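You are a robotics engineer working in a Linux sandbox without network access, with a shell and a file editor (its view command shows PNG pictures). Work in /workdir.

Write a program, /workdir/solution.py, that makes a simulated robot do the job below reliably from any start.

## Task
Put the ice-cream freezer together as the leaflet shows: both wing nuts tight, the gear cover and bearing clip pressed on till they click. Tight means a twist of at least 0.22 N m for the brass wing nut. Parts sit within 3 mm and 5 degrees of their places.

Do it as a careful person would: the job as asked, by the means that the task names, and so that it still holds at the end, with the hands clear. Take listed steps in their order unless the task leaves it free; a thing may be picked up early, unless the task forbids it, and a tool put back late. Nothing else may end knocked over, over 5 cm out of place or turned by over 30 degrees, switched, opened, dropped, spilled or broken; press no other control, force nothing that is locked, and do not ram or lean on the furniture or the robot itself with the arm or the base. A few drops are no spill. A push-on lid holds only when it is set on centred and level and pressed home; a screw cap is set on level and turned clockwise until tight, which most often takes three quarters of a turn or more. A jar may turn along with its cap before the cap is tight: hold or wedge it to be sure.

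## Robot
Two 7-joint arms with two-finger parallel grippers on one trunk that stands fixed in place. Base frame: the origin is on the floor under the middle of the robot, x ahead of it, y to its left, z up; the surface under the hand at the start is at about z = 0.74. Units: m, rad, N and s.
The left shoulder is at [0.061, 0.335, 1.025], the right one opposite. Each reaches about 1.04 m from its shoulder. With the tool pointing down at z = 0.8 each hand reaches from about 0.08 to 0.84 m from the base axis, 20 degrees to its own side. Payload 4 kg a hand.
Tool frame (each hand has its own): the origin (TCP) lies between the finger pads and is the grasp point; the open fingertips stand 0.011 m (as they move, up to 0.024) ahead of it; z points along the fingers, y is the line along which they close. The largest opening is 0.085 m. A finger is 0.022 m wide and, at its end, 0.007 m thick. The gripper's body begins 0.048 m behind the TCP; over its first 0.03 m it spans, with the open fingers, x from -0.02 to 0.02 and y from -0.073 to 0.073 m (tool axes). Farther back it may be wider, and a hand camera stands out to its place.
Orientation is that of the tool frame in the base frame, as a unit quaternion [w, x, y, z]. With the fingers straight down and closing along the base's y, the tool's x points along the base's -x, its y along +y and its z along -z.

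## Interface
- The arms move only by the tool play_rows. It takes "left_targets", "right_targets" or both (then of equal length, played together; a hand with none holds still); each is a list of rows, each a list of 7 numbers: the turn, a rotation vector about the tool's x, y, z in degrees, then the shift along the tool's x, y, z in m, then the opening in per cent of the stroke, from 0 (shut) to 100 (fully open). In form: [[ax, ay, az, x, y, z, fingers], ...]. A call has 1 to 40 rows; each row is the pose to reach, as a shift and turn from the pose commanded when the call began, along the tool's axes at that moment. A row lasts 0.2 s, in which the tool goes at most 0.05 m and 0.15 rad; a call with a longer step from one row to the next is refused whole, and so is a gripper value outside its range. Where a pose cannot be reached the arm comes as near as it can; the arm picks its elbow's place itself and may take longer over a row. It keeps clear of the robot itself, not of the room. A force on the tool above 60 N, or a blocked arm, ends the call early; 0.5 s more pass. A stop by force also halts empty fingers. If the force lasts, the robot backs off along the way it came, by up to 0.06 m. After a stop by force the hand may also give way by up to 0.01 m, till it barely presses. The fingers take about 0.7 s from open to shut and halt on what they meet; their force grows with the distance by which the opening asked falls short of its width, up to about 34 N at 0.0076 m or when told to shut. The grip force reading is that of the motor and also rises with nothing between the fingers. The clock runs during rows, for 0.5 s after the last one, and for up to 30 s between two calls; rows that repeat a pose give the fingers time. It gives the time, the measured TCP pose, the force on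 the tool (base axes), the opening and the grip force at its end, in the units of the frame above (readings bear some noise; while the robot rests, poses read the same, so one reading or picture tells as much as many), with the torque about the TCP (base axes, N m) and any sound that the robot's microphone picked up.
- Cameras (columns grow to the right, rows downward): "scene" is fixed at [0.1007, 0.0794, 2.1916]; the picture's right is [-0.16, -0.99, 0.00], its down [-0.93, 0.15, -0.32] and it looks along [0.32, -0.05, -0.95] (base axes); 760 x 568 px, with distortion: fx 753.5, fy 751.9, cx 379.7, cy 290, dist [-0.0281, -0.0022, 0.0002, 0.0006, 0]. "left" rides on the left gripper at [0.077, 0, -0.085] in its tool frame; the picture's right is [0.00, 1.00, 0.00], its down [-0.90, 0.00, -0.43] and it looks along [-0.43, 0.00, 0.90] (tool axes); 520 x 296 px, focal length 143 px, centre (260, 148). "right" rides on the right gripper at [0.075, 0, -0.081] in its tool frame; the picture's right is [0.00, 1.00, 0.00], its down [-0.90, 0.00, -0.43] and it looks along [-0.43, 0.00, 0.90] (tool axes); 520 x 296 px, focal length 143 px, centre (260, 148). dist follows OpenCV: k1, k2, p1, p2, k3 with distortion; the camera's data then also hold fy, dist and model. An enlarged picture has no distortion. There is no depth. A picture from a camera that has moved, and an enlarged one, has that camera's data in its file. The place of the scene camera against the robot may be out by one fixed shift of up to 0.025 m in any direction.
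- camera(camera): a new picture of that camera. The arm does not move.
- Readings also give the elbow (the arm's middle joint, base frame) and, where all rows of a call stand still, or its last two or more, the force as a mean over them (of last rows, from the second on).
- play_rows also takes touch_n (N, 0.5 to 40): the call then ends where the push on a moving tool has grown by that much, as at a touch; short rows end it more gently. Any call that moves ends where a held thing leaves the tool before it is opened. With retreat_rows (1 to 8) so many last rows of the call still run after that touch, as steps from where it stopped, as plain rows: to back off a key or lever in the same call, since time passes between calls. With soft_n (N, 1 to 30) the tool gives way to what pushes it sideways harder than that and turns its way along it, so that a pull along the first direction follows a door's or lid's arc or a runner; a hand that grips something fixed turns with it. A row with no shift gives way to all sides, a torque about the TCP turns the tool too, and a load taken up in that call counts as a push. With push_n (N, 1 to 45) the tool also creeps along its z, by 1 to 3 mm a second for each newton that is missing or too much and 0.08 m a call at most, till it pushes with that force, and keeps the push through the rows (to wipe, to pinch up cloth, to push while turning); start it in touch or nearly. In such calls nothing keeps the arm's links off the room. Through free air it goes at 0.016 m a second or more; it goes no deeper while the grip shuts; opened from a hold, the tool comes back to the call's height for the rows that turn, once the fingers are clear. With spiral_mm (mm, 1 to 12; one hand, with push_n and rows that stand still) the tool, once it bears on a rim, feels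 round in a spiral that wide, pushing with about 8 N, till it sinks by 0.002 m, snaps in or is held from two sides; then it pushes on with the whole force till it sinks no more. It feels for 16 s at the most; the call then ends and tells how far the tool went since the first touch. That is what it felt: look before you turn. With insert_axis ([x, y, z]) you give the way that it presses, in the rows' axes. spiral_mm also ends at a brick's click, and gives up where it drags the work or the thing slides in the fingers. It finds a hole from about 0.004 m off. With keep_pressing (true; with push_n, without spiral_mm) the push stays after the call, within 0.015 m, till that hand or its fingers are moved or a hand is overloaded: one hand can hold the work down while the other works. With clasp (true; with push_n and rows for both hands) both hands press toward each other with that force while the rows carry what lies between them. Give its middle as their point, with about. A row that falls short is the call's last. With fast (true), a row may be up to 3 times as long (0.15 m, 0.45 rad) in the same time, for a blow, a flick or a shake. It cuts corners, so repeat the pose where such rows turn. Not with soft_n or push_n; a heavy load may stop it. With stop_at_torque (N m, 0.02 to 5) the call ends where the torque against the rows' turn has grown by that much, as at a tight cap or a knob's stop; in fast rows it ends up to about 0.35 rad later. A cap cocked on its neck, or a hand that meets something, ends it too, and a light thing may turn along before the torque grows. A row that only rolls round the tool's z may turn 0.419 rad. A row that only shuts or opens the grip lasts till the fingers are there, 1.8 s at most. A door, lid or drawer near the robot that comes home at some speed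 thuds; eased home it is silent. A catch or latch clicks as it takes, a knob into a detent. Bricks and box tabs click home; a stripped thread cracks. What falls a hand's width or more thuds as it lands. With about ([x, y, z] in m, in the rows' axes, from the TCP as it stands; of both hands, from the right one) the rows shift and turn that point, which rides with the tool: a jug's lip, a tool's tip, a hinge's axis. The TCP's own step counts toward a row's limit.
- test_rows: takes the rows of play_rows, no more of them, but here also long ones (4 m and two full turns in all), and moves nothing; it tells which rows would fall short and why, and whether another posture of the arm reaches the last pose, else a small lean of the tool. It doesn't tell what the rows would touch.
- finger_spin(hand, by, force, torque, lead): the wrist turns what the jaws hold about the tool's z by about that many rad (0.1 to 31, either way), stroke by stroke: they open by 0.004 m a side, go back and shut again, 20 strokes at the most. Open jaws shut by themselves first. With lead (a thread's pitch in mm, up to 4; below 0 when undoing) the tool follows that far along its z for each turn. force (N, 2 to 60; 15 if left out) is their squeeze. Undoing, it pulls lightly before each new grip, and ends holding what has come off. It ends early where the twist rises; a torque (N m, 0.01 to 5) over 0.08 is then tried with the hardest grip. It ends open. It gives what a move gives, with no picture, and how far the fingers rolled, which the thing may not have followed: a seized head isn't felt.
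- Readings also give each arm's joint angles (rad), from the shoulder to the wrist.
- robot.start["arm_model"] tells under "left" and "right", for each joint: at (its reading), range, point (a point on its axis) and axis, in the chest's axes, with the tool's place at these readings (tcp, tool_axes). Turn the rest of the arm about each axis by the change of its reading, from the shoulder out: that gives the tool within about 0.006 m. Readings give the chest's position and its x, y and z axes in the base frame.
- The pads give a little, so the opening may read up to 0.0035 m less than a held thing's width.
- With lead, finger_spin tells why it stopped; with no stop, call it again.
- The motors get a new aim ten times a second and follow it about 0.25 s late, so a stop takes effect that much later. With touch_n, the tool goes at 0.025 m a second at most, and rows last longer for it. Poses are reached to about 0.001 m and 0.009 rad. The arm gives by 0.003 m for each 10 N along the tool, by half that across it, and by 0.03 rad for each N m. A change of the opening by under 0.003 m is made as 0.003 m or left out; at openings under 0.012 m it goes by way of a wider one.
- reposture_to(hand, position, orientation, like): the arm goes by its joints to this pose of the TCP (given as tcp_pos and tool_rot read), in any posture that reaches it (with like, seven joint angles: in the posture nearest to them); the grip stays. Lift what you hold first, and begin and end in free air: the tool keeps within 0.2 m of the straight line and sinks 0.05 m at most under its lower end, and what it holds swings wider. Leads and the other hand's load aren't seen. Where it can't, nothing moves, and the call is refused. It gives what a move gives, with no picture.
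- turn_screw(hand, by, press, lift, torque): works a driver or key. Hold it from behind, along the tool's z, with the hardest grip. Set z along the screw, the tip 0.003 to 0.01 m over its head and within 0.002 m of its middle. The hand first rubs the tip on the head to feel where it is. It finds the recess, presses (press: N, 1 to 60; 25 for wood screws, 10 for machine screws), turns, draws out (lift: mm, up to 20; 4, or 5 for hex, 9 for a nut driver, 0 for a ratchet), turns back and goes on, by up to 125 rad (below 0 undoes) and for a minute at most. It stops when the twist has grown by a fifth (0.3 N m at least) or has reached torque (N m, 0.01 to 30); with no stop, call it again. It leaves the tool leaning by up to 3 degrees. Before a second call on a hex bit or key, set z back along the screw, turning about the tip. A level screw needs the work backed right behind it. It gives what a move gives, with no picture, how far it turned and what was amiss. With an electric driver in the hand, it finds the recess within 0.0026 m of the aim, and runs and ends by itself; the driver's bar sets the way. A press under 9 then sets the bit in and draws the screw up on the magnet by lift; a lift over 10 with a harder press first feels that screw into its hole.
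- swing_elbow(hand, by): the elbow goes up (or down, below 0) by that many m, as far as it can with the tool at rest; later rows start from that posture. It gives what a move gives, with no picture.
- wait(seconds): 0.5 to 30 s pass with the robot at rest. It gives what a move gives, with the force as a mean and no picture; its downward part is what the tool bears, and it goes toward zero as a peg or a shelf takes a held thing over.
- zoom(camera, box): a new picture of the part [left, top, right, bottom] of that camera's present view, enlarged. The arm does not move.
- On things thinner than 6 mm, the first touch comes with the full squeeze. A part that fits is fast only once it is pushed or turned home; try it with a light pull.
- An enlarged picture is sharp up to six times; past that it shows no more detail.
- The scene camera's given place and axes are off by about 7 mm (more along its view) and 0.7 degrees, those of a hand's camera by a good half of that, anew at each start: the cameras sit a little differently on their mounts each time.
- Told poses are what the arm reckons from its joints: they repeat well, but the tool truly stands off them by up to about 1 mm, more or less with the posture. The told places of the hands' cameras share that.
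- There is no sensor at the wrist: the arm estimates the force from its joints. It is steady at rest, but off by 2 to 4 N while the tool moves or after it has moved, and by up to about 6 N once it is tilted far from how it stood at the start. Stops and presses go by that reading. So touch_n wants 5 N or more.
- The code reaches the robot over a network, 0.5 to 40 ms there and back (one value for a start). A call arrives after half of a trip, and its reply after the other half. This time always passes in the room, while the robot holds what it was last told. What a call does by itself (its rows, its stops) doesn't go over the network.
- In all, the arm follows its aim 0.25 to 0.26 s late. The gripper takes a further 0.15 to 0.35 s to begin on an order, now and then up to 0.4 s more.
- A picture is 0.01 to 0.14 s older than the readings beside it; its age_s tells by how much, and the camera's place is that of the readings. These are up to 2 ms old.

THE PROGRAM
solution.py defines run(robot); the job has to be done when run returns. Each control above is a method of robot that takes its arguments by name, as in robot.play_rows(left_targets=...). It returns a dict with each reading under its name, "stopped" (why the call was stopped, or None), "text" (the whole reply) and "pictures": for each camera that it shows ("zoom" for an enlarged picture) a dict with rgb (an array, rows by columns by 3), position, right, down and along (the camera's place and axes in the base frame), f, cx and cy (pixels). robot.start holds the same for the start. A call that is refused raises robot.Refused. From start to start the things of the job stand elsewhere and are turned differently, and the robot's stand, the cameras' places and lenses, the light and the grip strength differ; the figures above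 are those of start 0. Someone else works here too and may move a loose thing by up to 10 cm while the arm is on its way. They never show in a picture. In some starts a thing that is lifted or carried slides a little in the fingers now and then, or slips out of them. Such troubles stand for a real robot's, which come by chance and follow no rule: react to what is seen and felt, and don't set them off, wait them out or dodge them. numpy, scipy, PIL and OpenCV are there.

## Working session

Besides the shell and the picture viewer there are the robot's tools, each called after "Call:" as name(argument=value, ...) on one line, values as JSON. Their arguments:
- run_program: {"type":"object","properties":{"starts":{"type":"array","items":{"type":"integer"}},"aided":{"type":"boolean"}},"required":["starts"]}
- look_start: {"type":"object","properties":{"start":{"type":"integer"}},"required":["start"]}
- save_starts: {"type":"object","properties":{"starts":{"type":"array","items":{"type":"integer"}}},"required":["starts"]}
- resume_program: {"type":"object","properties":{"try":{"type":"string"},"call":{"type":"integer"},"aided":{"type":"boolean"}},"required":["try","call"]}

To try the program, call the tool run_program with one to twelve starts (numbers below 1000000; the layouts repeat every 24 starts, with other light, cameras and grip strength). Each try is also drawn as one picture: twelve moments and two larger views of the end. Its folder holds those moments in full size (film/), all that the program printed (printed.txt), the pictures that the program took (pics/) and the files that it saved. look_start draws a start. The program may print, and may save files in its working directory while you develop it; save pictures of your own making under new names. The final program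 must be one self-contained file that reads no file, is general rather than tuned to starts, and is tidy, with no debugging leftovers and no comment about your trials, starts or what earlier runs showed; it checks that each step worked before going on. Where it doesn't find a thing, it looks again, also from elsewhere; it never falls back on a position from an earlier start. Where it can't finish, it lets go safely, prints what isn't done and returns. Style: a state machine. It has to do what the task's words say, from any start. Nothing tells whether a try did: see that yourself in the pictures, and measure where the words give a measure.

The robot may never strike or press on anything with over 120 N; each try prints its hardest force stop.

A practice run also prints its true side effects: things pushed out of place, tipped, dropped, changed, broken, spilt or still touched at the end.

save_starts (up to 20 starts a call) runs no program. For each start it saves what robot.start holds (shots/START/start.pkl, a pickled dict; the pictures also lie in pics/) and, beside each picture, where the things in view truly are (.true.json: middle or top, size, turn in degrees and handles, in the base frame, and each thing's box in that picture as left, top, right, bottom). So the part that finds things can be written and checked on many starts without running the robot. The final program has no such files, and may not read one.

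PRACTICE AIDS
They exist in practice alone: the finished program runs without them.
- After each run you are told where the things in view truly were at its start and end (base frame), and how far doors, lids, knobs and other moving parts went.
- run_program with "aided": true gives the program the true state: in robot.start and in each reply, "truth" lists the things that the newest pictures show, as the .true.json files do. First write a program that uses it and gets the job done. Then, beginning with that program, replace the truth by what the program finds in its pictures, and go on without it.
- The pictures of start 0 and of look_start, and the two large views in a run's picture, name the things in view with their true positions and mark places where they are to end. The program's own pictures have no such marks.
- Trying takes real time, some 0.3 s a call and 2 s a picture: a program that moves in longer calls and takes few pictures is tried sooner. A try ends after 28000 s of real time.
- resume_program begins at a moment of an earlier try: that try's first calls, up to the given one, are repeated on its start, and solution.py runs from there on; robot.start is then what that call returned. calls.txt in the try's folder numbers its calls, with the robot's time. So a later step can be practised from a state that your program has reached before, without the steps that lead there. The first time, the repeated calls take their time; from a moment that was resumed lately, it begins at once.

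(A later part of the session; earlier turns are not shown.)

```bash
cd /workdir; cat src/a_geometry.py src/b_parts.py
```

```text
"""Assembles the hand-cranked ice-cream freezer, step by step as the leaflet shows.

Every part is a small model made of prisms and tubes. The models are fitted to the pictures of the hand cameras, and
they also serve to choose grasps that are within reach and clear of everything else.
Lengths are in mm and angles in degrees; a pose is a 4 x 4 matrix.
"""
from contextlib import suppress
from dataclasses import dataclass, field
from functools import cached_property, lru_cache
from itertools import product

import cv2
import numpy as np
from numpy.linalg import inv, norm
from scipy.ndimage import distance_transform_edt
from scipy.spatial import ConvexHull
from scipy.spatial.transform import Rotation

TABLE = 740.0


class Trouble(Exception):
    """Something did not go as planned; the text says what."""


# ---------------------------------------------------------------------------------------------------------- geometry

def rigid(rotation, position):
    matrix = np.eye(4)
    matrix[:3, :3], matrix[:3, 3] = rotation, position
    return matrix


def pose(x=0.0, y=0.0, z=0.0, yaw=0.0, pitch=0.0, roll=0.0):
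    return rigid(Rotation.from_euler("ZYX", [yaw, pitch, roll], degrees=True).as_matrix(), (x, y, z))


def twist(change):
    """The pose made by a shift (first three numbers) and a rotation vector (last three)."""
    return rigid(Rotation.from_rotvec(change[3:], degrees=True).as_matrix(), change[:3])


def turn_of(matrix):
    return Rotation.from_matrix(matrix[:3, :3]).as_rotvec(degrees=True)


def shifted(matrix, x=0.0, y=0.0, z=0.0):
    return rigid(np.eye(3), (x, y, z)) @ matrix


def apply(matrix, points):
    return np.asarray(points, float) @ matrix[:3, :3].T + matrix[:3, 3]


def yaw_of(matrix):
    return np.degrees(np.arctan2(matrix[..., 1, 0], matrix[..., 0, 0]))


def angle_between(a, b):
    return np.degrees(np.arccos(np.clip((a * b).sum(-1) / (norm(a, axis=-1) * norm(b, axis=-1)), -1, 1)))


def wrap(angle, period=360.0):
    return (angle + period / 2) % period - period / 2


def unit(vectors):
    return vectors / (norm(vectors, axis=-1, keepdims=True) + 1e-12)


def along_lines(starts, ends, spacing=1.5, most=30):
    """Points spread along straight lines, with the direction of the line at each."""
    points, tangents = [], []
    for a, b in zip(np.asarray(starts, float), np.asarray(ends, float)):
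        count = int(np.clip(norm(b - a) / spacing, 1, most))
        points.append(a + np.outer((np.arange(count) + 1) / (count + 1), b - a))
        tangents.append(np.tile(unit(b - a), (count, 1)))
    return np.concatenate(points), np.concatenate(tangents)


def along_circle(radius, z):
    angles = np.linspace(0, 2 * np.pi, int(np.clip(4 * radius, 20, 120)), endpoint=False)
    cos, sin = np.cos(angles), np.sin(angles)
    return np.c_[radius * cos, radius * sin, np.full(len(cos), z)], np.c_[-sin, cos, 0 * cos]


def joined(pairs):
    return tuple(np.concatenate(column) for column in zip(*pairs))


def spread(low, high, spacing=5.0):
    return np.linspace(low, high, int(np.ceil(abs(high - low) / spacing)) + 1)


class Prism:
    """A convex outline drawn out from z0 to z1, in the frame `at` of its part."""

    def __init__(self, outline, z0, z1, colour=None, at=np.eye(4), drawn=True):
        outline = np.array(outline, float)
        hull = ConvexHull(outline)
        self.outline, self.z0, self.z1 = outline[hull.vertices], z0, z1
        self.colour, self.at, self.drawn = colour, at, drawn
        self.normals = np.r_[np.c_[hull.equations[:, :2], np.zeros(len(hull.equations))], [[0, 0, 1], [0, 0, -1]]]
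        self.offsets = np.r_[-hull.equations[:, 2], z1, -z0]
        self.corners = np.array([(x, y, z) for z in (z0, z1) for x, y in self.outline])

    @cached_property
    def frame_lines(self):
        low, high = np.split(self.corners, 2)
        return along_lines(np.r_[low, high, low], np.r_[np.roll(low, 1, 0), np.roll(high, 1, 0), high])

    def edges(self, eye):
        return self.frame_lines

    def skin(self):
        rim = np.r_[self.outline, along_lines(self.outline, np.roll(self.outline, 1, 0), 5.0, 99)[0]]
        low, high = self.outline.min(0), self.outline.max(0)
        face = np.array(list(product(spread(low[0], high[0]), spread(low[1], high[1]), (self.z0, self.z1))))
        return np.r_[[(x, y, z) for x, y in rim for z in spread(self.z0, self.z1)], face[self.gap(face) < 1e-6]]

    def gap(self, points):
        return (points @ self.normals.T - self.offsets).max(1)

    def hides(self, points, eye, margin):
        room = self.offsets + margin - points @ self.normals.T
        rate = (eye - points) @ self.normals.T
        rate[np.abs(rate) < 1e-9] = 1e-9
        enters = np.where(rate < 0, room / rate, 0).max(1)
        leaves = np.where(rate > 0, room / rate, 1).min(1)
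        return np.maximum(enters, 0) < np.minimum(leaves, 1)


def box(x0, x1, y0, y1, z0, z1, colour=None, **options):
    return Prism(list(product((x0, x1), (y0, y1))), z0, z1, colour, **options)


class Tube:
    """A cylinder about the z axis of the frame `at`, hollow if it has a bore."""

    def __init__(self, radius, z0, z1, colour=None, bore=0.0, at=np.eye(4), drawn=True):
        self.radius, self.bore, self.z0, self.z1 = radius, bore, z0, z1
        self.colour, self.at, self.drawn = colour, at, drawn

    @cached_property
    def rims(self):
        return joined(along_circle(r, z) for r in (self.radius, self.bore) if r for z in (self.z0, self.z1))

    def edges(self, eye):
        half = np.arccos(min(1.0, self.radius / max(np.hypot(eye[0], eye[1]), 1e-6)))
        angles = np.arctan2(eye[1], eye[0]) + np.array([half, -half])
        feet = np.c_[self.radius * np.cos(angles), self.radius * np.sin(angles), [self.z0] * 2]
        return joined([self.rims, along_lines(feet, feet + (0, 0, self.z1 - self.z0))])

    def skin(self):
        rings = set(product({self.radius, self.bore or self.radius}, spread(self.z0, self.z1)))
        rings |= set(product(spread(self.bore, self.radius), (self.z0, self.z1)))
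        return np.array([(r * np.cos(a), r * np.sin(a), z) for r, z in rings
                         for a in np.linspace(0, 2 * np.pi, int(1.3 * r) + 4, endpoint=False)])

    def gap(self, points):
        r = np.hypot(points[:, 0], points[:, 1])
        inner = self.bore - r if self.bore else -r - self.radius
        return np.max([r - self.radius, inner, self.z0 - points[:, 2], points[:, 2] - self.z1], axis=0)

    def hides(self, points, eye, margin):
        ray = eye - points
        rise = np.where(np.abs(ray[:, 2]) < 1e-9, 1e-9, ray[:, 2])
        ends = (np.array([[self.z0 - margin], [self.z1 + margin]]) - points[:, 2]) / rise
        first, last = np.clip(np.sort(ends, axis=0), 0, 1)
        nearest = np.clip(-(points[:, :2] * ray[:, :2]).sum(1) / ((ray[:, :2] ** 2).sum(1) + 1e-12), first, last)
        least, *outer = (norm(points[:, :2] + ray[:, :2] * t[:, None], axis=1) for t in (nearest, first, last))
        return (last > first) & (least < self.radius + margin) & (np.maximum(*outer) > self.bore - margin)


def circle(radius, z, x=0.0, y=0.0):
    points, tangents = along_circle(radius, z)
    return points + (x, y, 0), tangents


def square(half, z, x=0.0):
    corners = np.array([(x + half, half, z), (x - half, half, z), (x - half, -half, z), (x + half, -half, z)])
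    return along_lines(corners, np.roll(corners, 1, 0), 1.0)


class Shape:
    """Solids, and marks: further edges that show in a picture."""

    def __init__(self, solids, marks=()):
        self.solids, self.marks = solids, list(marks)
        self.into = [inv(solid.at) for solid in solids]

    @cached_property
    def points(self):
        return np.concatenate([apply(solid.at, solid.skin()) for solid in self.solids])

    @cached_property
    def middle(self):
        return (self.points.min(0) + self.points.max(0)) / 2

    @cached_property
    def size(self):
        return norm(self.points - self.middle, axis=1).max()

    def edges(self, eye):
        """The edges that the shape itself does not hide from an eye."""
        pairs = list(self.marks)
        for solid, into in zip(self.solids, self.into):
            if solid.drawn:
                points, tangents = solid.edges(apply(into, eye))
                pairs.append((apply(solid.at, points), tangents @ solid.at[:3, :3].T))
        points, tangents = joined(pairs)
        seen = ~self.hides(points, eye, -0.15)
        return points[seen], tangents[seen]

    def hides(self, points, eye, margin):
        hidden = np.zeros(len(points), bool)
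        for solid, into in zip(self.solids, self.into):
            hidden |= solid.hides(apply(into, points), apply(into, eye), margin)
        return hidden

    def gap(self, points):
        """About the distance of each point from the shape; below zero inside it."""
        return np.min([solid.gap(apply(into, points)) for solid, into in zip(self.solids, self.into)], axis=0)


# ------------------------------------------------------------------------------------------------------------- parts

STUD = 99.1             # the studs' distance from the tub's axis
BEARING = 97.0          # the outer bearing's distance from the frame's axis
NUT_ON, NUT_HOME = 167.0, 159.3     # a nut's height where it meets the thread, and where it bears on the frame
PITCH = 1.25
HALF_TURN = pose(yaw=180)
ALONG_X = pose(pitch=90)
UPRIGHT_XZ = pose(roll=90)


def both_sides(make):
    return [item for at in (np.eye(4), HALF_TURN) for item in make(at)]


def tub_shape():
    ear = np.array([(90, 16.7, 125), (115.6, 16.7, 125), (115.6, -16.7, 125), (90, -16.7, 125)])
    solids = [Tube(87.8, 0, 125, "wood", 78.1, drawn=False), Tube(80, 0, 12, "wood", drawn=False)]
    solids += both_sides(lambda at: [box(87, 115.6, -16.7, 16.7, 100, 125, "steel", at=at, drawn=False),
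                                     Tube(3.9, 125, 175, "steel", at=at @ pose(STUD))])
    marks = [circle(87.8, 125), circle(78.1, 125), circle(53, 22)]
    return Shape(solids, marks + both_sides(lambda at: [along_lines(apply(at, ear[:3]), apply(at, ear[1:]))]))


def dasher_shape():
    solids = [box(-41, 41, -5, 5, 0, 4.5, "steel"), box(-5, 5, -41, 41, 0, 4.5, "steel"), Tube(6, 4.5, 134, "steel"),
              box(-4, 4, -4, 4, 134, 158.3, "steel"), box(-27, 27, -5.6, 5.6, 85.5, 91.5, "steel")]
    solids += both_sides(lambda at: [box(18, 24, -3, 3, 91.5, 106.8, "steel", at=at)] + [
        box(-1.2, 1.2, 0, 35, -7.5, 7.5, "steel", at=at @ pose(z=z, pitch=25)) for z in (28, 60)])
    return Shape(solids, [square(2.5, 160), square(1.8, 108, 21), square(1.8, 108, -21)])


def frame_shape():
    solids = [box(-114, 114, -14.8, 14.8, 0, 8.3, "blue"), Tube(33, 0, 40, "blue", 30), Tube(33, 0, 8, "blue", drawn=False),
              box(-8, 8, 31, 88, 0, 8.4, "blue")]
    solids += both_sides(lambda at: [box(31, 71.6, -5.8, 5.8, 8.3, 18, "blue", at=at)])
    for y0, y1 in ((38, 48), (88, 106)):
        solids += [box(-11.8, 11.8, y0, y1, 0, 23.6, "blue"), box(5.3, 11.8, y0, y1, 23.6, 36, "blue"),
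                   box(-11.8, -5.3, y0, y1, 23.6, 36, "blue")]
    return Shape(solids, [circle(4.55, 8.3, STUD), circle(4.55, 8.3, -STUD), circle(7, 8)])


def nut_shape():
    wing = [(10.2, 0.9), (21, 12.8), (20.4, 21.4), (14.5, 21.4), (6, 11.3)]
    wings = both_sides(lambda at: [Prism(wing, -1.75, 1.75, "brass", at @ UPRIGHT_XZ)])
    return Shape([Tube(10, 0, 10.2, "brass")] + wings, [circle(8, 12.1), circle(4.4, 12.1)])


def crank_shape():
    return Shape([Tube(8, -17.2, 17.2, "steel", at=ALONG_X), Tube(5, -38, 51.4, "steel", at=ALONG_X),
                  Tube(10, -46, -38, "brass", at=ALONG_X), box(51.4, 56.4, -61, 7, -6.3, 6.3, "steel"),
                  Tube(10.5, 58, 108, "red", at=pose(y=-54.2) @ ALONG_X)])


@dataclass(eq=False)
class Grip:
    """A way to hold a part: the fingertips' middle and the hand's headings, in the part's frame."""
    tips: tuple
    headings: tuple
    width: float
    play: float = 16.0          # how much wider the fingers stand before they close
    lean: float = 30.0
    cost: float = 0.0
    toe: float = 0.0            # how far a leaning hand may move aside, to bring its lower corner to the part


@dataclass(eq=False)
class Kind:
    name: str
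    shape: Shape
    count: int = 1
    symmetry: int = 1           # how often the part looks the same in a full turn; 0 if it is round
    grips: list = field(default_factory=list)
    rest: np.ndarray = field(default_factory=lambda: np.eye(4))     # how it lies on the table at the start


ALL_ROUND = tuple(range(0, 360, 15))
ACROSS_Y, ACROSS_X = (0, 180), (90, 270)


def wall_grips(radius, z, width, play):
    return [Grip(tuple(apply(pose(yaw=a), (radius, 0, z))), (a + 90, a - 90), width, play) for a in ALL_ROUND]


TUB = Kind("tub", tub_shape(), symmetry=2, grips=wall_grips(83, 92, 11, 20))
CAN = Kind("cream cylinder", Shape([Tube(46, 0, 125, "steel", 43), Tube(46, 0, 3, "steel", drawn=False)]), symmetry=0,
           grips=wall_grips(44, 99, 4, 17))
DASHER = Kind("dasher", dasher_shape(), symmetry=2, grips=[Grip((0, 0, 112), ALL_ROUND, 12)])
STAND = Kind("drying stand", Shape([box(-50, 50, -35, 35, 0, 10, "wood"), box(-8, 8, -8, 8, 10, 86, "wood"),
                                    box(-36, 36, -5.6, 5.6, 86, 92, "wood")]), symmetry=2)
SCRAPER = Kind("scraper", Shape([Tube(7.5, -18, 0, "steel"), box(7, 19.4, -2.9, 2.9, -91.5, 0, "steel")],
                                [square(3.3, 0)]), count=2,
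               grips=[Grip((1, 0, -13), ACROSS_Y, 14, 9, lean=25)]
               + [Grip(tuple(apply(pose(yaw=a), (-4, 0, -13))), (a, a + 180), 14, 9, 25, abs(a) / 10) for a in (-25, -12, 12, 25)])
LID = Kind("lid", Shape([Tube(48, 6, 10, "steel"), Tube(13.9, 10, 20, "steel", 6.7), Tube(42, 0, 6, "steel", drawn=False)]),
           symmetry=0, grips=[Grip((0, 0, 11.5), ALL_ROUND, 27, lean=30, toe=5)])
SPACER = Kind("spacer", Shape([Tube(16, 0, 26, "black", 5.8)]), count=2, symmetry=0,
              grips=[Grip((0, 0, 6), ALL_ROUND, 31)])
FRAME = Kind("gear frame", frame_shape(),
             grips=[Grip((0, 0, 20), tuple(a + b for a in ACROSS_X for b in range(-45, 46, 15)), 65)])
NUT = Kind("wing nut", nut_shape(), count=2, symmetry=2,
           grips=[Grip((0, 0, 5), ACROSS_X, 42, 14, 40),
                  Grip((0, 0, 2), tuple(a + b for a in ACROSS_Y for b in (-20, 0, 20)), 19.5, 12, 40, 2, toe=6)])
GEAR = Kind("crown gear", Shape([Tube(26, 0, 5.7, "brass"), Tube(8.9, 5.7, 22, "brass")], [square(4.6, 22)]), symmetry=4,
            grips=[Grip((0, 0, 10.5), ALL_ROUND, 17, 9, lean=35, toe=5)])
CRANK = Kind("crank", crank_shape(), grips=[Grip((0, 0, -6), ACROSS_Y, 16)], rest=pose(z=9.8, pitch=2, roll=-5.8))
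COVER = Kind("gear cover", Shape([Tube(37, 0, 10, "blue"), Tube(33.5, 10, 13, "blue"), Tube(9, 13, 27, "brass")]),
             symmetry=0, grips=[Grip((0, 0, 15), ALL_ROUND, 17.5, lean=35, toe=5)])
CLIP = Kind("bearing clip", Shape([box(-15.8, 15.8, -8.85, 8.85, 12.6, 19.7, "black")] + both_sides(
    lambda at: [box(12.5, 15.8, -8.85, 8.85, 0, 12.6, "black", at=at)])), symmetry=2,
            grips=[Grip((0, 0, 6), ACROSS_X, 32, 14, 45, toe=3), Grip((0, 0, 6), ACROSS_Y, 17.7, 14, 45, 2)])

ON_STAND = [at @ pose(31, z=110.4, pitch=4) for at in (np.eye(4), HALF_TURN)]


@dataclass(eq=False)
class Step:
    """One step of the leaflet. Places and spots are in the frame of the part that takes the new one."""
    kind: Kind
    base: Kind
    places: list                # each place is a list of poses that are all right
    entries: tuple              # the heights above its place at which the part begins to fit into something
    spots: tuple = ()           # where to look at the base; if empty, at the entry of the place
    window: float = 60.0
    rests: tuple = (np.eye(4),)     # how the part may settle once it is let go, from its place
    click: float = 0.0          # how much deeper it sits once it has been pressed home


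def turned(place, yaws):
    return [place @ pose(yaw=a) for a in yaws]


def on_studs(z, yaws):
    return [turned(pose(x, z=z), yaws) for x in (STUD, -STUD)]


STEPS = [
    Step(CAN, TUB, [turned(pose(z=12), ALL_ROUND)], (12,), [(0, 0, 23)], 190),
    Step(DASHER, CAN, [turned(pose(z=4), ACROSS_Y)], (122,), [(0, 0, 125)], 120),
    Step(SCRAPER, DASHER, [[at @ pose(21, z=109.7)] for at in (np.eye(4), HALF_TURN)], (105, 17), [(0, 0, 108)], 80),
    Step(LID, CAN, [turned(pose(z=119), ALL_ROUND)], (35, 6), [(0, 0, 125)], 120),
    Step(SPACER, TUB, on_studs(125, ALL_ROUND), (50, 33)),
    Step(FRAME, TUB, [[pose(z=151)]], (24, 7), [(STUD, 0, 175), (-STUD, 0, 175)], rests=(np.eye(4), pose(z=2.7, roll=-10))),
    Step(NUT, TUB, on_studs(NUT_ON, ALL_ROUND), (8,)),
    Step(GEAR, DASHER, [turned(pose(z=143), range(0, 360, 90))], (17,), [(0, 0, 160)], 45),
    Step(CRANK, FRAME, [[pose(0, 67, 29, yaw=90)]], (10,), [(0, 60, 36)], 130, rests=(pose(roll=90),)),
    Step(COVER, FRAME, [turned(pose(z=37), ALL_ROUND)], (6,), [(0, 0, 40)], 100, click=3),
    Step(CLIP, FRAME, [turned(pose(0, BEARING, 26.4), ACROSS_Y)], (10,), [(0, BEARING, 36)], 60, click=3),
]


class Thing:
    """A part in the room. It rides on its anchor, which is another thing, an arm or nothing."""

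    def __init__(self, kind, where, anchor=None):
        self.kind, self.shape, self.anchor, self.local = kind, kind.shape, anchor, None
        self.rest, self.done = kind.rest, False
        self.pose = where

    @property
    def pose(self):
        return self.local if self.anchor is None else self.anchor.pose @ self.local

    @pose.setter
    def pose(self, where):
        self.local = where if self.anchor is None else inv(self.anchor.pose) @ where

    def ride_on(self, anchor):
        where = self.pose
        self.anchor = anchor
        self.pose = where

    @property
    def symmetry(self):
        return self.kind.symmetry

    @property
    def middle(self):
        return apply(self.pose, self.shape.middle)

    @property
    def points(self):
        return apply(self.pose, self.shape.points)


# -------------------------------------------------------------------------------------------------------------- hand

STROKE = 85.0
DOWN = pose(roll=180)           # the tool points down, with its camera on the +x side
CAMERA = np.array([77.0, 0.0, -85.0])


def advance(width):
    """How far the fingers have moved ahead on closing to this width."""
    return np.sqrt(57.15 ** 2 - (width / 2 - 6.28) ** 2) - 44.2


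@lru_cache(maxsize=None)
def hand_shape(width, closing_to=None, with_camera=False):
    half, tip = width / 2, 11 + advance(width)
    link = [(half + 1, tip - 38), (half + 13, tip - 38), (half + 30, tip - 58), (max(half + 24, 44), -85), (8, -85)]
    end = tip if closing_to is None else 11 + advance(closing_to)
    solids = both_sides(lambda at: [box(-11.3, 11.3, half, half + 7, tip - 38, end, at=at),
                                    Prism(link, -19.5, 19.5, at=at @ pose(yaw=90, roll=90))])
    solids += [box(-28, 28, -40, 40, -85, -64)]
    if with_camera:
        solids += [Tube(48, -330, -85), box(30, 100, -25, 25, -115, -68), box(0, 85, -50, 50, -200, -140)]
    return Shape(solids)


def finger_edges(width):
    """The edges of the finger pads as the hand's own camera sees them, in the tool frame."""
    half, ahead, starts, ends = width / 2, advance(width), [], []
    for side in (1, -1):
        corners = [(12.6, side * (half + y), ahead + z) for y, z in ((0.74, -28.2), (0.74, 5.1), (5.8, 5.1), (5.8, -28.2))]
        starts += corners + [(-10.5, side * half, ahead - 24), (-7, side * half, ahead + 10.2)]
        ends += corners[1:] + corners[:1] + [(-10.5, side * half, ahead + 7), (7, side * half, ahead + 10.2)]
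    return along_lines(starts, ends, 1.0)
```

```bash
cd /workdir; cat src/c_vision.py src/d_arm.py src/e_search.py
```

```text
# ------------------------------------------------------------------------------------------------------------ vision

FLAT = (4, 4, 0, 0, 0, 6)       # how far a fit may go in x, y, z and about them: a part that stands on something
COARSE, FINE = (4, 3, 2, 1.4, 1, 0.7, 0.5, 0.35), (1.5, 1, 0.7, 0.5, 0.35, 0.25)


class View:
    """A picture from a hand camera, with the pose and the opening of the hand at that moment."""

    def __init__(self, picture, arm, tool):
        self.rgb, self.focal = picture["rgb"], picture["f"]
        self.centre = np.array([picture["cx"], picture["cy"]]) - 0.5
        self.arm, self.tool, self.width = arm, tool, arm.width

    @cached_property
    def soft(self):
        return cv2.GaussianBlur(16 * np.sqrt(self.rgb.astype(np.float32) + 4), (0, 0), 0.7)

    @property
    def camera(self):
        return self.tool @ self.arm.mount

    def pixels(self, in_camera):
        return in_camera[..., :2] / np.maximum(in_camera[..., 2:], 1.0) * self.focal + self.centre

    def project(self, points):
        return self.pixels(apply(inv(self.camera), points))

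    def shows(self, points, others=()):
        """Which of the points lie in the picture and are hidden neither by the hand nor by the other things."""
        pixels, eye = self.project(points), self.camera[:3, 3]
        seen = (pixels > 3).all(1) & (pixels < np.array(self.rgb.shape[1::-1]) - 4).all(1)
        if not seen.any():
            return seen
        middle = points[seen].mean(0)
        reach, ray = norm(points[seen] - middle, axis=1).max(), unit(eye - middle)
        screens = [(hand_shape(round(self.width)), self.tool, 1.0)]
        screens += [(thing.shape, thing.pose, -0.15) for thing in others
                    if norm(np.cross(thing.middle - middle, ray)) < reach + thing.shape.size]
        for shape, where, margin in screens:
            into = inv(where)
            seen[seen] = ~shape.hides(apply(into, points[seen]), apply(into, eye), margin)
        return seen

    def steps_across(self, pixels, normals, length):
        """The changes of colour met on short lines through the pixels: how far along, and how marked they are."""
        offsets = np.arange(-length, length + 0.01, 0.5)
        profile = 0
        for aside in (-1.5, 0, 1.5):
            grid = (pixels + aside * normals[:, ::-1] * (-1, 1))[:, None] + normals[:, None] * offsets[:, None]
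            profile = profile + cv2.remap(self.soft, grid.astype(np.float32), None, cv2.INTER_CUBIC,
                                          borderMode=cv2.BORDER_REPLICATE) / 3
        slope = norm(profile[:, 2:] - profile[:, :-2], axis=2)
        before, here, after = slope[:, :-2], slope[:, 1:-1], slope[:, 2:]
        where = offsets[2:-2] + 0.25 * (before - after) / np.minimum(before - 2 * here + after, -1e-6)
        weight = np.where((here > before) & (here >= after) & (here > 3), (here / (here + 15)) ** 2, 0)
        best = np.argsort(-weight, axis=1)[:, :6]
        return np.take_along_axis(where, best, 1), np.take_along_axis(weight, best, 1)


def edge_terms(view, where, points, tangents, blur):
    """Compares model edges with a picture, in units of the blur (mm) that is allowed for.

    Gives the steps of colour near each point, their weights, and how the point moves across its edge when the model
    (first six columns) or the camera (last six) is shifted and turned.
    """
    into = inv(view.camera) @ where
    seen = apply(into, points)
    pixels = view.pixels(seen)
    normals = unit(view.pixels(seen + 0.1 * tangents @ into[:3, :3].T) - pixels)[:, ::-1] * (-1, 1)
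    scale = max(0.6, blur * view.focal / np.median(seen[:, 2]))
    offsets, weights = view.steps_across(pixels, normals, max(3.0, 3 * scale))
    pull = np.c_[normals, -(normals * seen[:, :2]).sum(1) / seen[:, 2]] * view.focal / seen[:, 2:]
    local = pull @ into[:3, :3]
    motion = np.c_[local, np.radians(np.cross(points, local)), -pull, -np.radians(np.cross(seen, pull))]
    return offsets / scale, weights, motion / scale


def thing_terms(thing, views, others, blur, inside=np.eye(4)):
    """The edge terms of a thing, for changes in a frame in which the thing has the pose `inside`."""
    terms, frame = [], thing.pose @ inv(inside)
    for view in views:
        points, tangents = thing.shape.edges(apply(inv(thing.pose), view.camera[:3, 3]))
        seen = view.shows(apply(thing.pose, points), [other for other in others if other is not thing])
        if seen.any():
            terms.append(edge_terms(view, frame, apply(inside, points[seen]), tangents[seen] @ inside[:3, :3].T, blur))
    return terms


def solve(terms, freedom, gone):
    """The change that best lays the model edges on the steps of colour, and the share of the edges that find one."""
    offsets, weights, motion = joined(terms)
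    free = np.flatnonzero(freedom)
    motion, stiffness = motion[:, free], 1 / np.asarray(freedom, float)[free] ** 2
    change = np.zeros(len(freedom))
    for _ in range(8):
        claim = weights * np.exp(-0.5 * (offsets - (motion @ change[free])[:, None]) ** 2)
        total = claim.sum(1)
        aim, trust = (claim * offsets).sum(1) / (total + 1e-12), total / (total + 0.1)
        change[free] = np.linalg.solve((motion.T * trust) @ motion + np.diag(stiffness),
                                       motion.T @ (trust * aim) - stiffness * gone[free])
    return change, trust.mean()


def fit(thing, views, others, freedom=FLAT, blurs=FINE, about=None):
    """Moves a thing to where the pictures show it. Gives the share of its edges that were found.

    The freedom is counted in the frame `about`, or else in the level frame on which the thing rests.
    """
    gone, share, inside = np.zeros(6), 0.0, thing.rest if about is None else inv(about) @ thing.pose
    for blur in blurs:
        terms = thing_terms(thing, views, others, blur, inside)
        if sum(len(term[0]) for term in terms) < 15:
            return 0.0
        change, share = solve(terms, freedom, gone)
        thing.pose = thing.pose @ inv(inside) @ twist(change) @ inside
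        gone += change
    return share


def best_fit(thing, guesses, *how):
    """Fits a thing from each of the poses and keeps the best. Gives its share and the pose it began at."""
    results = []
    for guess in guesses:
        thing.pose = guess
        results.append((fit(thing, *how), guess, thing.pose))
    share, guess, thing.pose = max(results, key=lambda result: result[0])
    return share, guess


def fit_mount(arm, finger_views, blurs, thing=None, views=()):
    """Finds how a camera sits on its hand, from the fingers and from a thing seen with the wrist turned."""
    freedom, gone, share = np.r_[np.multiply(FLAT, thing is not None), 8, 8, 8, 0.7, 0.7, 0.7], np.zeros(12), 0.0
    for blur in blurs:
        terms = thing_terms(thing, views, (), blur) if views else []
        for view in finger_views:
            points, tangents = finger_edges(view.width)
            pixels = view.project(apply(view.tool, points))
            seen = (pixels > 3).all(1) & (pixels < np.array(view.rgb.shape[1::-1]) - 4).all(1)
            offsets, weights, motion = edge_terms(view, view.tool, points[seen], tangents[seen], blur)
            terms.append((offsets, weights, motion * np.repeat((0, 1), 6)))
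        change, share = solve(terms, freedom, gone)
        arm.mount = arm.mount @ twist(change[6:])
        if thing is not None:
            thing.pose = thing.pose @ twist(change[:6])
        gone += change
    return share


# -------------------------------------------------------------------------------------------------------------- arms

UPPER_ARM, FOREARM, WRIST_TO_TCP = 420.8, 314.3, 309.5
REACH = 722.0                   # from the shoulder to the wrist, with a little in hand
WRIST_TURN, WRIST_BEND = 150.0, 112.0
ROW_SHIFT, ROW_TURN, MOST_ROWS = 45.0, 7.5, 40
PICTURE = np.array([520, 296])


def picture_axes(picture):
    return Rotation.from_matrix(np.c_[picture["right"], picture["down"], picture["along"]]).as_matrix()


class Arm:
    def __init__(self, robot, side):
        self.robot, self.side = robot, side
        self.sign = 1 if side == "left" else -1
        self.shoulder = np.array([60.0, 335.0 * self.sign, 1025.0])
        self.read(robot.start)
        self.first_joints = self.joints
        self.opening = STROKE
        self.told_mount = self.pose[:3, :3].T @ picture_axes(robot.start["pictures"][side])
        self.mount = rigid(self.told_mount, CAMERA)
        self.load, self.cramped = None, False

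    def read(self, reply):
        w, x, y, z = reply[self.side + "_tool_rot"]
        self.pose = rigid(Rotation.from_quat([x, y, z, w]).as_matrix(), 1000 * np.array(reply[self.side + "_tcp_pos"]))
        self.width = 1000 * reply[self.side + "_grip_width"]
        self.torque = reply[self.side + "_ft_torque"][2]
        self.joints = list(reply[self.side + "_joint angles"])
        self.stopped, self.heard = reply["stopped"], str(reply.get("heard") or "")

    # reach

    def to_wrist(self, poses):
        return poses[..., :3, 3] - WRIST_TO_TCP * poses[..., :3, 2] - self.shoulder

    def bearing(self, poses):
        wrist = self.to_wrist(poses)
        return np.degrees(np.arctan2(wrist[..., 1], wrist[..., 0]))

    def stretch(self, poses):
        return norm(self.to_wrist(poses), axis=-1)

    def strain(self, poses):
        """How awkward the poses are for this arm; infinite where it cannot take them."""
        wrist, length = self.to_wrist(poses), self.stretch(poses)
        cosine = (FOREARM ** 2 + length ** 2 - UPPER_ARM ** 2) / (2 * FOREARM * length)
        rise = np.arcsin(wrist[..., 2] / length) - np.arccos(np.clip(cosine, -1, 1))
        bearing = self.bearing(poses)
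        forearm = np.stack([np.cos(rise) * np.cos(np.radians(bearing)), np.cos(rise) * np.sin(np.radians(bearing)),
                            np.sin(rise)], axis=-1)
        bend, turn = angle_between(forearm, poses[..., :3, 2]), np.abs(wrap(yaw_of(poses) - bearing))
        possible = (length <= REACH) & (length > 340) & (bend < WRIST_BEND) & (bend > 25) & (turn < WRIST_TURN)
        return np.where(possible, (np.maximum(length - 690, 0) / 20) ** 2 + (turn / 120) ** 4, np.inf)

    def within_reach(self, target):
        """The pose, leaned toward the shoulder as far as it takes to reach it."""
        axis = unit(np.cross(target[:3, 3] - self.shoulder, (0, 0, 1)))
        for lean in np.arange(0, 50, 0.5):
            leaned = rigid(Rotation.from_rotvec(lean * axis, degrees=True).as_matrix() @ target[:3, :3], target[:3, 3])
            if self.stretch(leaned) <= REACH + 3:
                break
        return leaned

    # motion

    def coordinates(self, target):
        """Position, heading, pitch and roll, with the heading counted so that the wrist never passes its stop."""
        heading, pitch, roll = Rotation.from_matrix((target @ DOWN)[:3, :3]).as_euler("ZYX", degrees=True)
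        middle = self.bearing(target) + (np.degrees(self.joints[6]) if target is self.pose else 0)
        return np.r_[target[:3, 3], middle + wrap(heading - middle), pitch, roll]

    def line(self, start, goal, step):
        """Poses on a straight line that starts and ends gently."""
        a, b = self.coordinates(start), self.coordinates(goal)
        count = int(1.5 * max(norm((b - a)[:3]) / step, norm((b - a)[3:]) / ROW_TURN)) + 1
        shares = np.arange(1, count + 1) / count
        return [self.within_reach(pose(*(a + (b - a) * s * s * (3 - 2 * s))) @ DOWN) for s in shares]

    def play(self, poses, **options):
        """Plays the poses as rows, with further rows wherever a step would be too long."""
        path, last = [], self.pose
        for target in poses:
            step = inv(last) @ target
            change = np.r_[step[:3, 3], turn_of(step)]
            count = int(max(norm(change[:3]) / (ROW_SHIFT + 3), norm(change[3:]) / (ROW_TURN + 0.7))) + 1
            path += [last @ twist(change * (i + 1) / count) for i in range(count)]
            last = target
        while path:
            now, path, rows = path[:MOST_ROWS], path[MOST_ROWS:], []
            for target in now:
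                step = inv(self.pose) @ target
                rows.append([*map(float, turn_of(step)), *map(float, step[:3, 3] / 1000), 100 * self.opening / STROKE])
            self.read(self.robot.play_rows(**{self.side + "_targets": rows}, **options))
            if self.stopped:
                return

    def move(self, *goals, step=ROW_SHIFT, opening=None):
        """Goes through free air, and checks that it has arrived."""
        if opening is not None:
            self.opening = float(np.clip(opening, 0, STROKE))
        path = []
        for start, goal in zip((self.pose,) + goals, goals):
            path += self.line(start, goal, step)
        self.play(path + path[-1:])
        if self.stopped:
            raise Trouble(f"the {self.side} arm was stopped: {self.stopped}")
        miss = inv(path[-1]) @ self.pose
        if norm(miss[:3, 3]) > 6 or norm(turn_of(miss)) > 3:
            self.cramped = True
            raise Trouble(f"the {self.side} arm could not reach its goal")

    def glide(self, goal, step, **options):
        """Goes straight and at an even, low speed."""
        change = inv(self.pose) @ goal
        change = np.r_[change[:3, 3], turn_of(change)]
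        count = int(max(norm(change[:3]), norm(change[3:])) / step) + 1
        self.play([self.pose @ twist(change * (i + 1) / count) for i in range(count)], **options)

    def set_fingers(self, opening):
        self.opening = float(np.clip(opening, 0, STROKE))
        self.play([self.pose] * 2)

    def push(self, force, rows=3, **options):
        """Presses straight down."""
        self.play([self.pose] * rows, push_n=force, insert_axis=list(map(float, -self.pose[2, :3])), **options)

    def roll(self, angle, per_row, advance_by=0.0, **options):
        """Turns the tool about its own axis; with the tool pointing down, clockwise."""
        count = int(abs(angle) / per_row - 1e-6) + 1
        rows = [[0, 0, float(angle * share), 0, 0, float(advance_by * share / 1000), 100 * self.opening / STROKE]
                for share in np.arange(1, count + 1) / count]
        self.read(self.robot.play_rows(**{self.side + "_targets": rows}, **options))

    def unwind(self, target):
        """Goes to the pose by its joints, in a posture like the one it began in."""
        x, y, z, w = Rotation.from_matrix(target[:3, :3]).as_quat()
        self.cramped = False
        self.read(self.robot.reposture_to(hand=self.side, position=list(map(float, target[:3, 3] / 1000)),
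                                          orientation=list(map(float, (w, x, y, z))), like=self.first_joints[:6] + [0.0]))

    # camera

    def look(self, point=None, size=None):
        """A picture; if a point is given, enlarged so that it spans `size` there."""
        if point is None:
            return self.view_of(self.robot.camera(camera=self.side)["pictures"][self.side])
        x, y, depth = apply(inv(self.pose @ self.mount), point)
        depth = max(depth, 30.0)
        half = PICTURE / PICTURE[1] * np.clip(143 * size / 2 / depth, 25, PICTURE[1] / 2)
        middle = np.clip(PICTURE / 2 + 143 * np.array([x, y]) / depth, half, PICTURE - half)
        corners = [int(round(value)) for value in (*(middle - half), *(middle + half))]
        return self.view_of(self.robot.zoom(camera=self.side, box=corners)["pictures"]["zoom"])

    def view_of(self, picture):
        return View(picture, self, rigid(picture_axes(picture) @ self.told_mount.T, self.pose[:3, 3]))

    def over(self, point, turned_like, z):
        """The pose at height z, turned like the given one, that has the camera straight above the point."""
        target = rigid(turned_like[:3, :3], (*point[:2], z))
        for _ in range(3):
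            camera = (self.within_reach(target) @ self.mount)[:3, 3]
            target = shifted(target, *(point[:2] - camera[:2]))
        return target


# ------------------------------------------------------------------------------------------------------------ search

# The hue of each material: log(red / green) and log(blue / green), less those of the table.
HUES = {"table": (0, 0), "steel": (0.14, 0.2), "blue": (-0.3, 0.6), "wood": (0.42, -0.25), "brass": (0.2, -0.6),
        "red": (1.0, 0.1)}
MATERIALS = [*HUES, "black"]
CELL = 2.0
MAP_X, MAP_Y = np.arange(330, 980, CELL), np.arange(-680, 760, CELL)


def draw_hull(image, pixels, value):
    cv2.fillConvexPoly(image, cv2.convexHull(np.clip(np.round(pixels), -9999, 9999).astype(np.int32)), value)


def materials_in(view):
    """For each pixel, which of the materials it may show."""
    tones = np.log(cv2.GaussianBlur(view.rgb.astype(np.float32), (0, 0), 0.8) + 8)
    tones = np.dstack([tones[..., 0] - tones[..., 1], tones[..., 2] - tones[..., 1], tones[..., 1]])
    green = (tones[..., 0] < -0.01) & (tones[..., 1] < -0.08) & (tones[..., 1] > -0.45)
    tones -= np.median(tones[green], axis=0) if green.any() else 0
    nearest = np.argmin([norm(tones[..., :2] - np.float32(hue), axis=2) for hue in HUES.values()], axis=0)
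    shown = {name: nearest == index for index, name in enumerate(HUES)}
    shown["black"] = shown["steel"] & (tones[..., 2] < -0.45)
    return np.dstack([shown[name] for name in MATERIALS]).astype(np.float32)


def template(things, level):
    """How things look from above, with a margin of table: offsets in cells, heights, materials and weights."""
    half = 110
    heights, materials = np.zeros((2, 2 * half + 1, 2 * half + 1), np.float32)
    clouds = [(apply(inv(level) @ thing.pose @ solid.at, solid.skin()), solid.colour)
              for thing in things for solid in thing.shape.solids]
    for cloud, colour in sorted(clouds, key=lambda pair: pair[0][:, 2].max()):
        draw_hull(heights, cloud[:, 1::-1] / CELL + half, cloud[:, 2].max())
        draw_hull(materials, cloud[:, 1::-1] / CELL + half, MATERIALS.index(colour))
    distance, nearest = distance_transform_edt(heights == 0, return_indices=True)
    cells = np.argwhere((distance == 0) | (distance > 1) & (distance < 4.5))
    materials = materials[tuple(cells.T)].astype(int)
    shares = np.sqrt(np.bincount(materials))
    shares[0] = shares[1:].sum()
    weights = (shares / shares.sum())[materials] / np.bincount(materials)[materials]
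    return cells - half, 8 * np.round(heights[tuple(nearest)][tuple(cells.T)] / 8), materials, weights


class Search:
    """Finds parts on the table: the pictures are laid over each other at the heights of a part's top faces."""

    def __init__(self, views, known):
        self.views, self.known = views, []
        self.materials = [materials_in(view) for view in views]
        self.open = [np.ones(view.rgb.shape[:2], np.float32) for view in views]
        for view, mask in zip(views, self.open):
            for solid in hand_shape(round(view.width)).solids[:4]:
                draw_hull(mask, view.project(apply(view.tool @ solid.at, solid.corners)), 0)
        for thing in known:
            self.add(thing)

    def add(self, thing):
        self.known.append(thing)
        for view, mask in zip(self.views, self.open):
            for solid in thing.shape.solids:
                draw_hull(mask, view.project(apply(thing.pose @ solid.at, solid.skin())), 0)

    def layer(self, height, material):
        """A map of how surely the material is seen at that height over the table."""
        total = np.zeros((len(MAP_X), len(MAP_Y), 2), np.float32)
        cell_to_room = np.array([[0, CELL, MAP_X[0]], [CELL, 0, MAP_Y[0]], [0, 0, TABLE + height], [0, 0, 1]])
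        for view, materials, mask in zip(self.views, self.materials, self.open):
            lens = np.array([[view.focal, 0, view.centre[0]], [0, view.focal, view.centre[1]], [0, 0, 1]])
            x, y, z = view.camera[:3, 3]
            steep = np.outer(*(np.exp(-(offset / (z - TABLE - height) / 0.35) ** 2) for offset in (MAP_X - x, MAP_Y - y)))
            total += steep[..., None] * cv2.warpPerspective(
                np.dstack([materials[..., material] * mask, mask]), lens @ inv(view.camera)[:3] @ cell_to_room,
                total.shape[1::-1], flags=cv2.INTER_LINEAR | cv2.WARP_INVERSE_MAP)
        return total[..., 0] / (total[..., 1] + 0.002)

    def likely_places(self, thing, riders, count=3):
        """The best matches for a thing and what rides on it, as pairs of score and pose."""
        cells, heights, materials, weights = template([thing, *riders], thing.pose @ inv(thing.rest))
        layers = {key: self.layer(*key) for key in set(zip(heights, materials))}
        symmetry = 1 if any(rider.kind is FRAME for rider in riders) else thing.symmetry
        yaws = np.arange(0, 360 / symmetry, np.clip(300 / thing.shape.size, 4, 15)) if symmetry else [0]
        half, scores = int(norm(cells, axis=1).max()) + 1, []
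        for yaw in yaws:
            spots = np.round(cells @ pose(yaw=yaw)[:2, :2].T).astype(int) + half
            inner = outer = 0
            for (height, material), layer in layers.items():
                chosen = (heights == height) & (materials == material)
                kernel = np.zeros((2 * half + 1, 2 * half + 1), np.float32)
                np.add.at(kernel, tuple(spots[chosen].T), 2 * weights[chosen])
                match = cv2.filter2D(layer, -1, kernel, borderType=cv2.BORDER_CONSTANT)
                inner, outer = (inner + match, outer) if material else (inner, outer + match)
            scores.append(inner * outer)
        best, turn, places = np.max(scores, axis=0), np.argmax(scores, axis=0), []
        for _ in range(count):
            i, j = np.unravel_index(best.argmax(), best.shape)
            places.append((best[i, j], pose(MAP_X[i], MAP_Y[j], TABLE, yaw=yaws[turn[i, j]]) @ thing.rest))
            cv2.circle(best, (int(j), int(i)), 10, 0, -1)
        return places

    def refit(self, thing, riders=()):
        """Fits a thing to the three pictures that show it best."""
        others = [*self.known, *riders]
        seeing = [view for view in self.views
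                  if view.shows(thing.points[::20], [other for other in self.known if other is not thing]).mean() > 0.5]
        seeing.sort(key=lambda view: norm(view.camera[:2, 3] - thing.middle[:2]))
        return fit(thing, seeing[:3], others, FLAT, COARSE[1:-1])

    def locate(self, thing, riders=()):
        """Moves the thing to its best match on the table. Tells whether that is good enough to go by."""
        matches = []
        for score, where in self.likely_places(thing, riders):
            thing.pose = where
            share = self.refit(thing, riders)
            matches.append((share * np.sqrt(score), share, thing.pose))
        merit, share, thing.pose = max(matches, key=lambda match: match[0])
        return merit > 0.34 and share > 0.43
```

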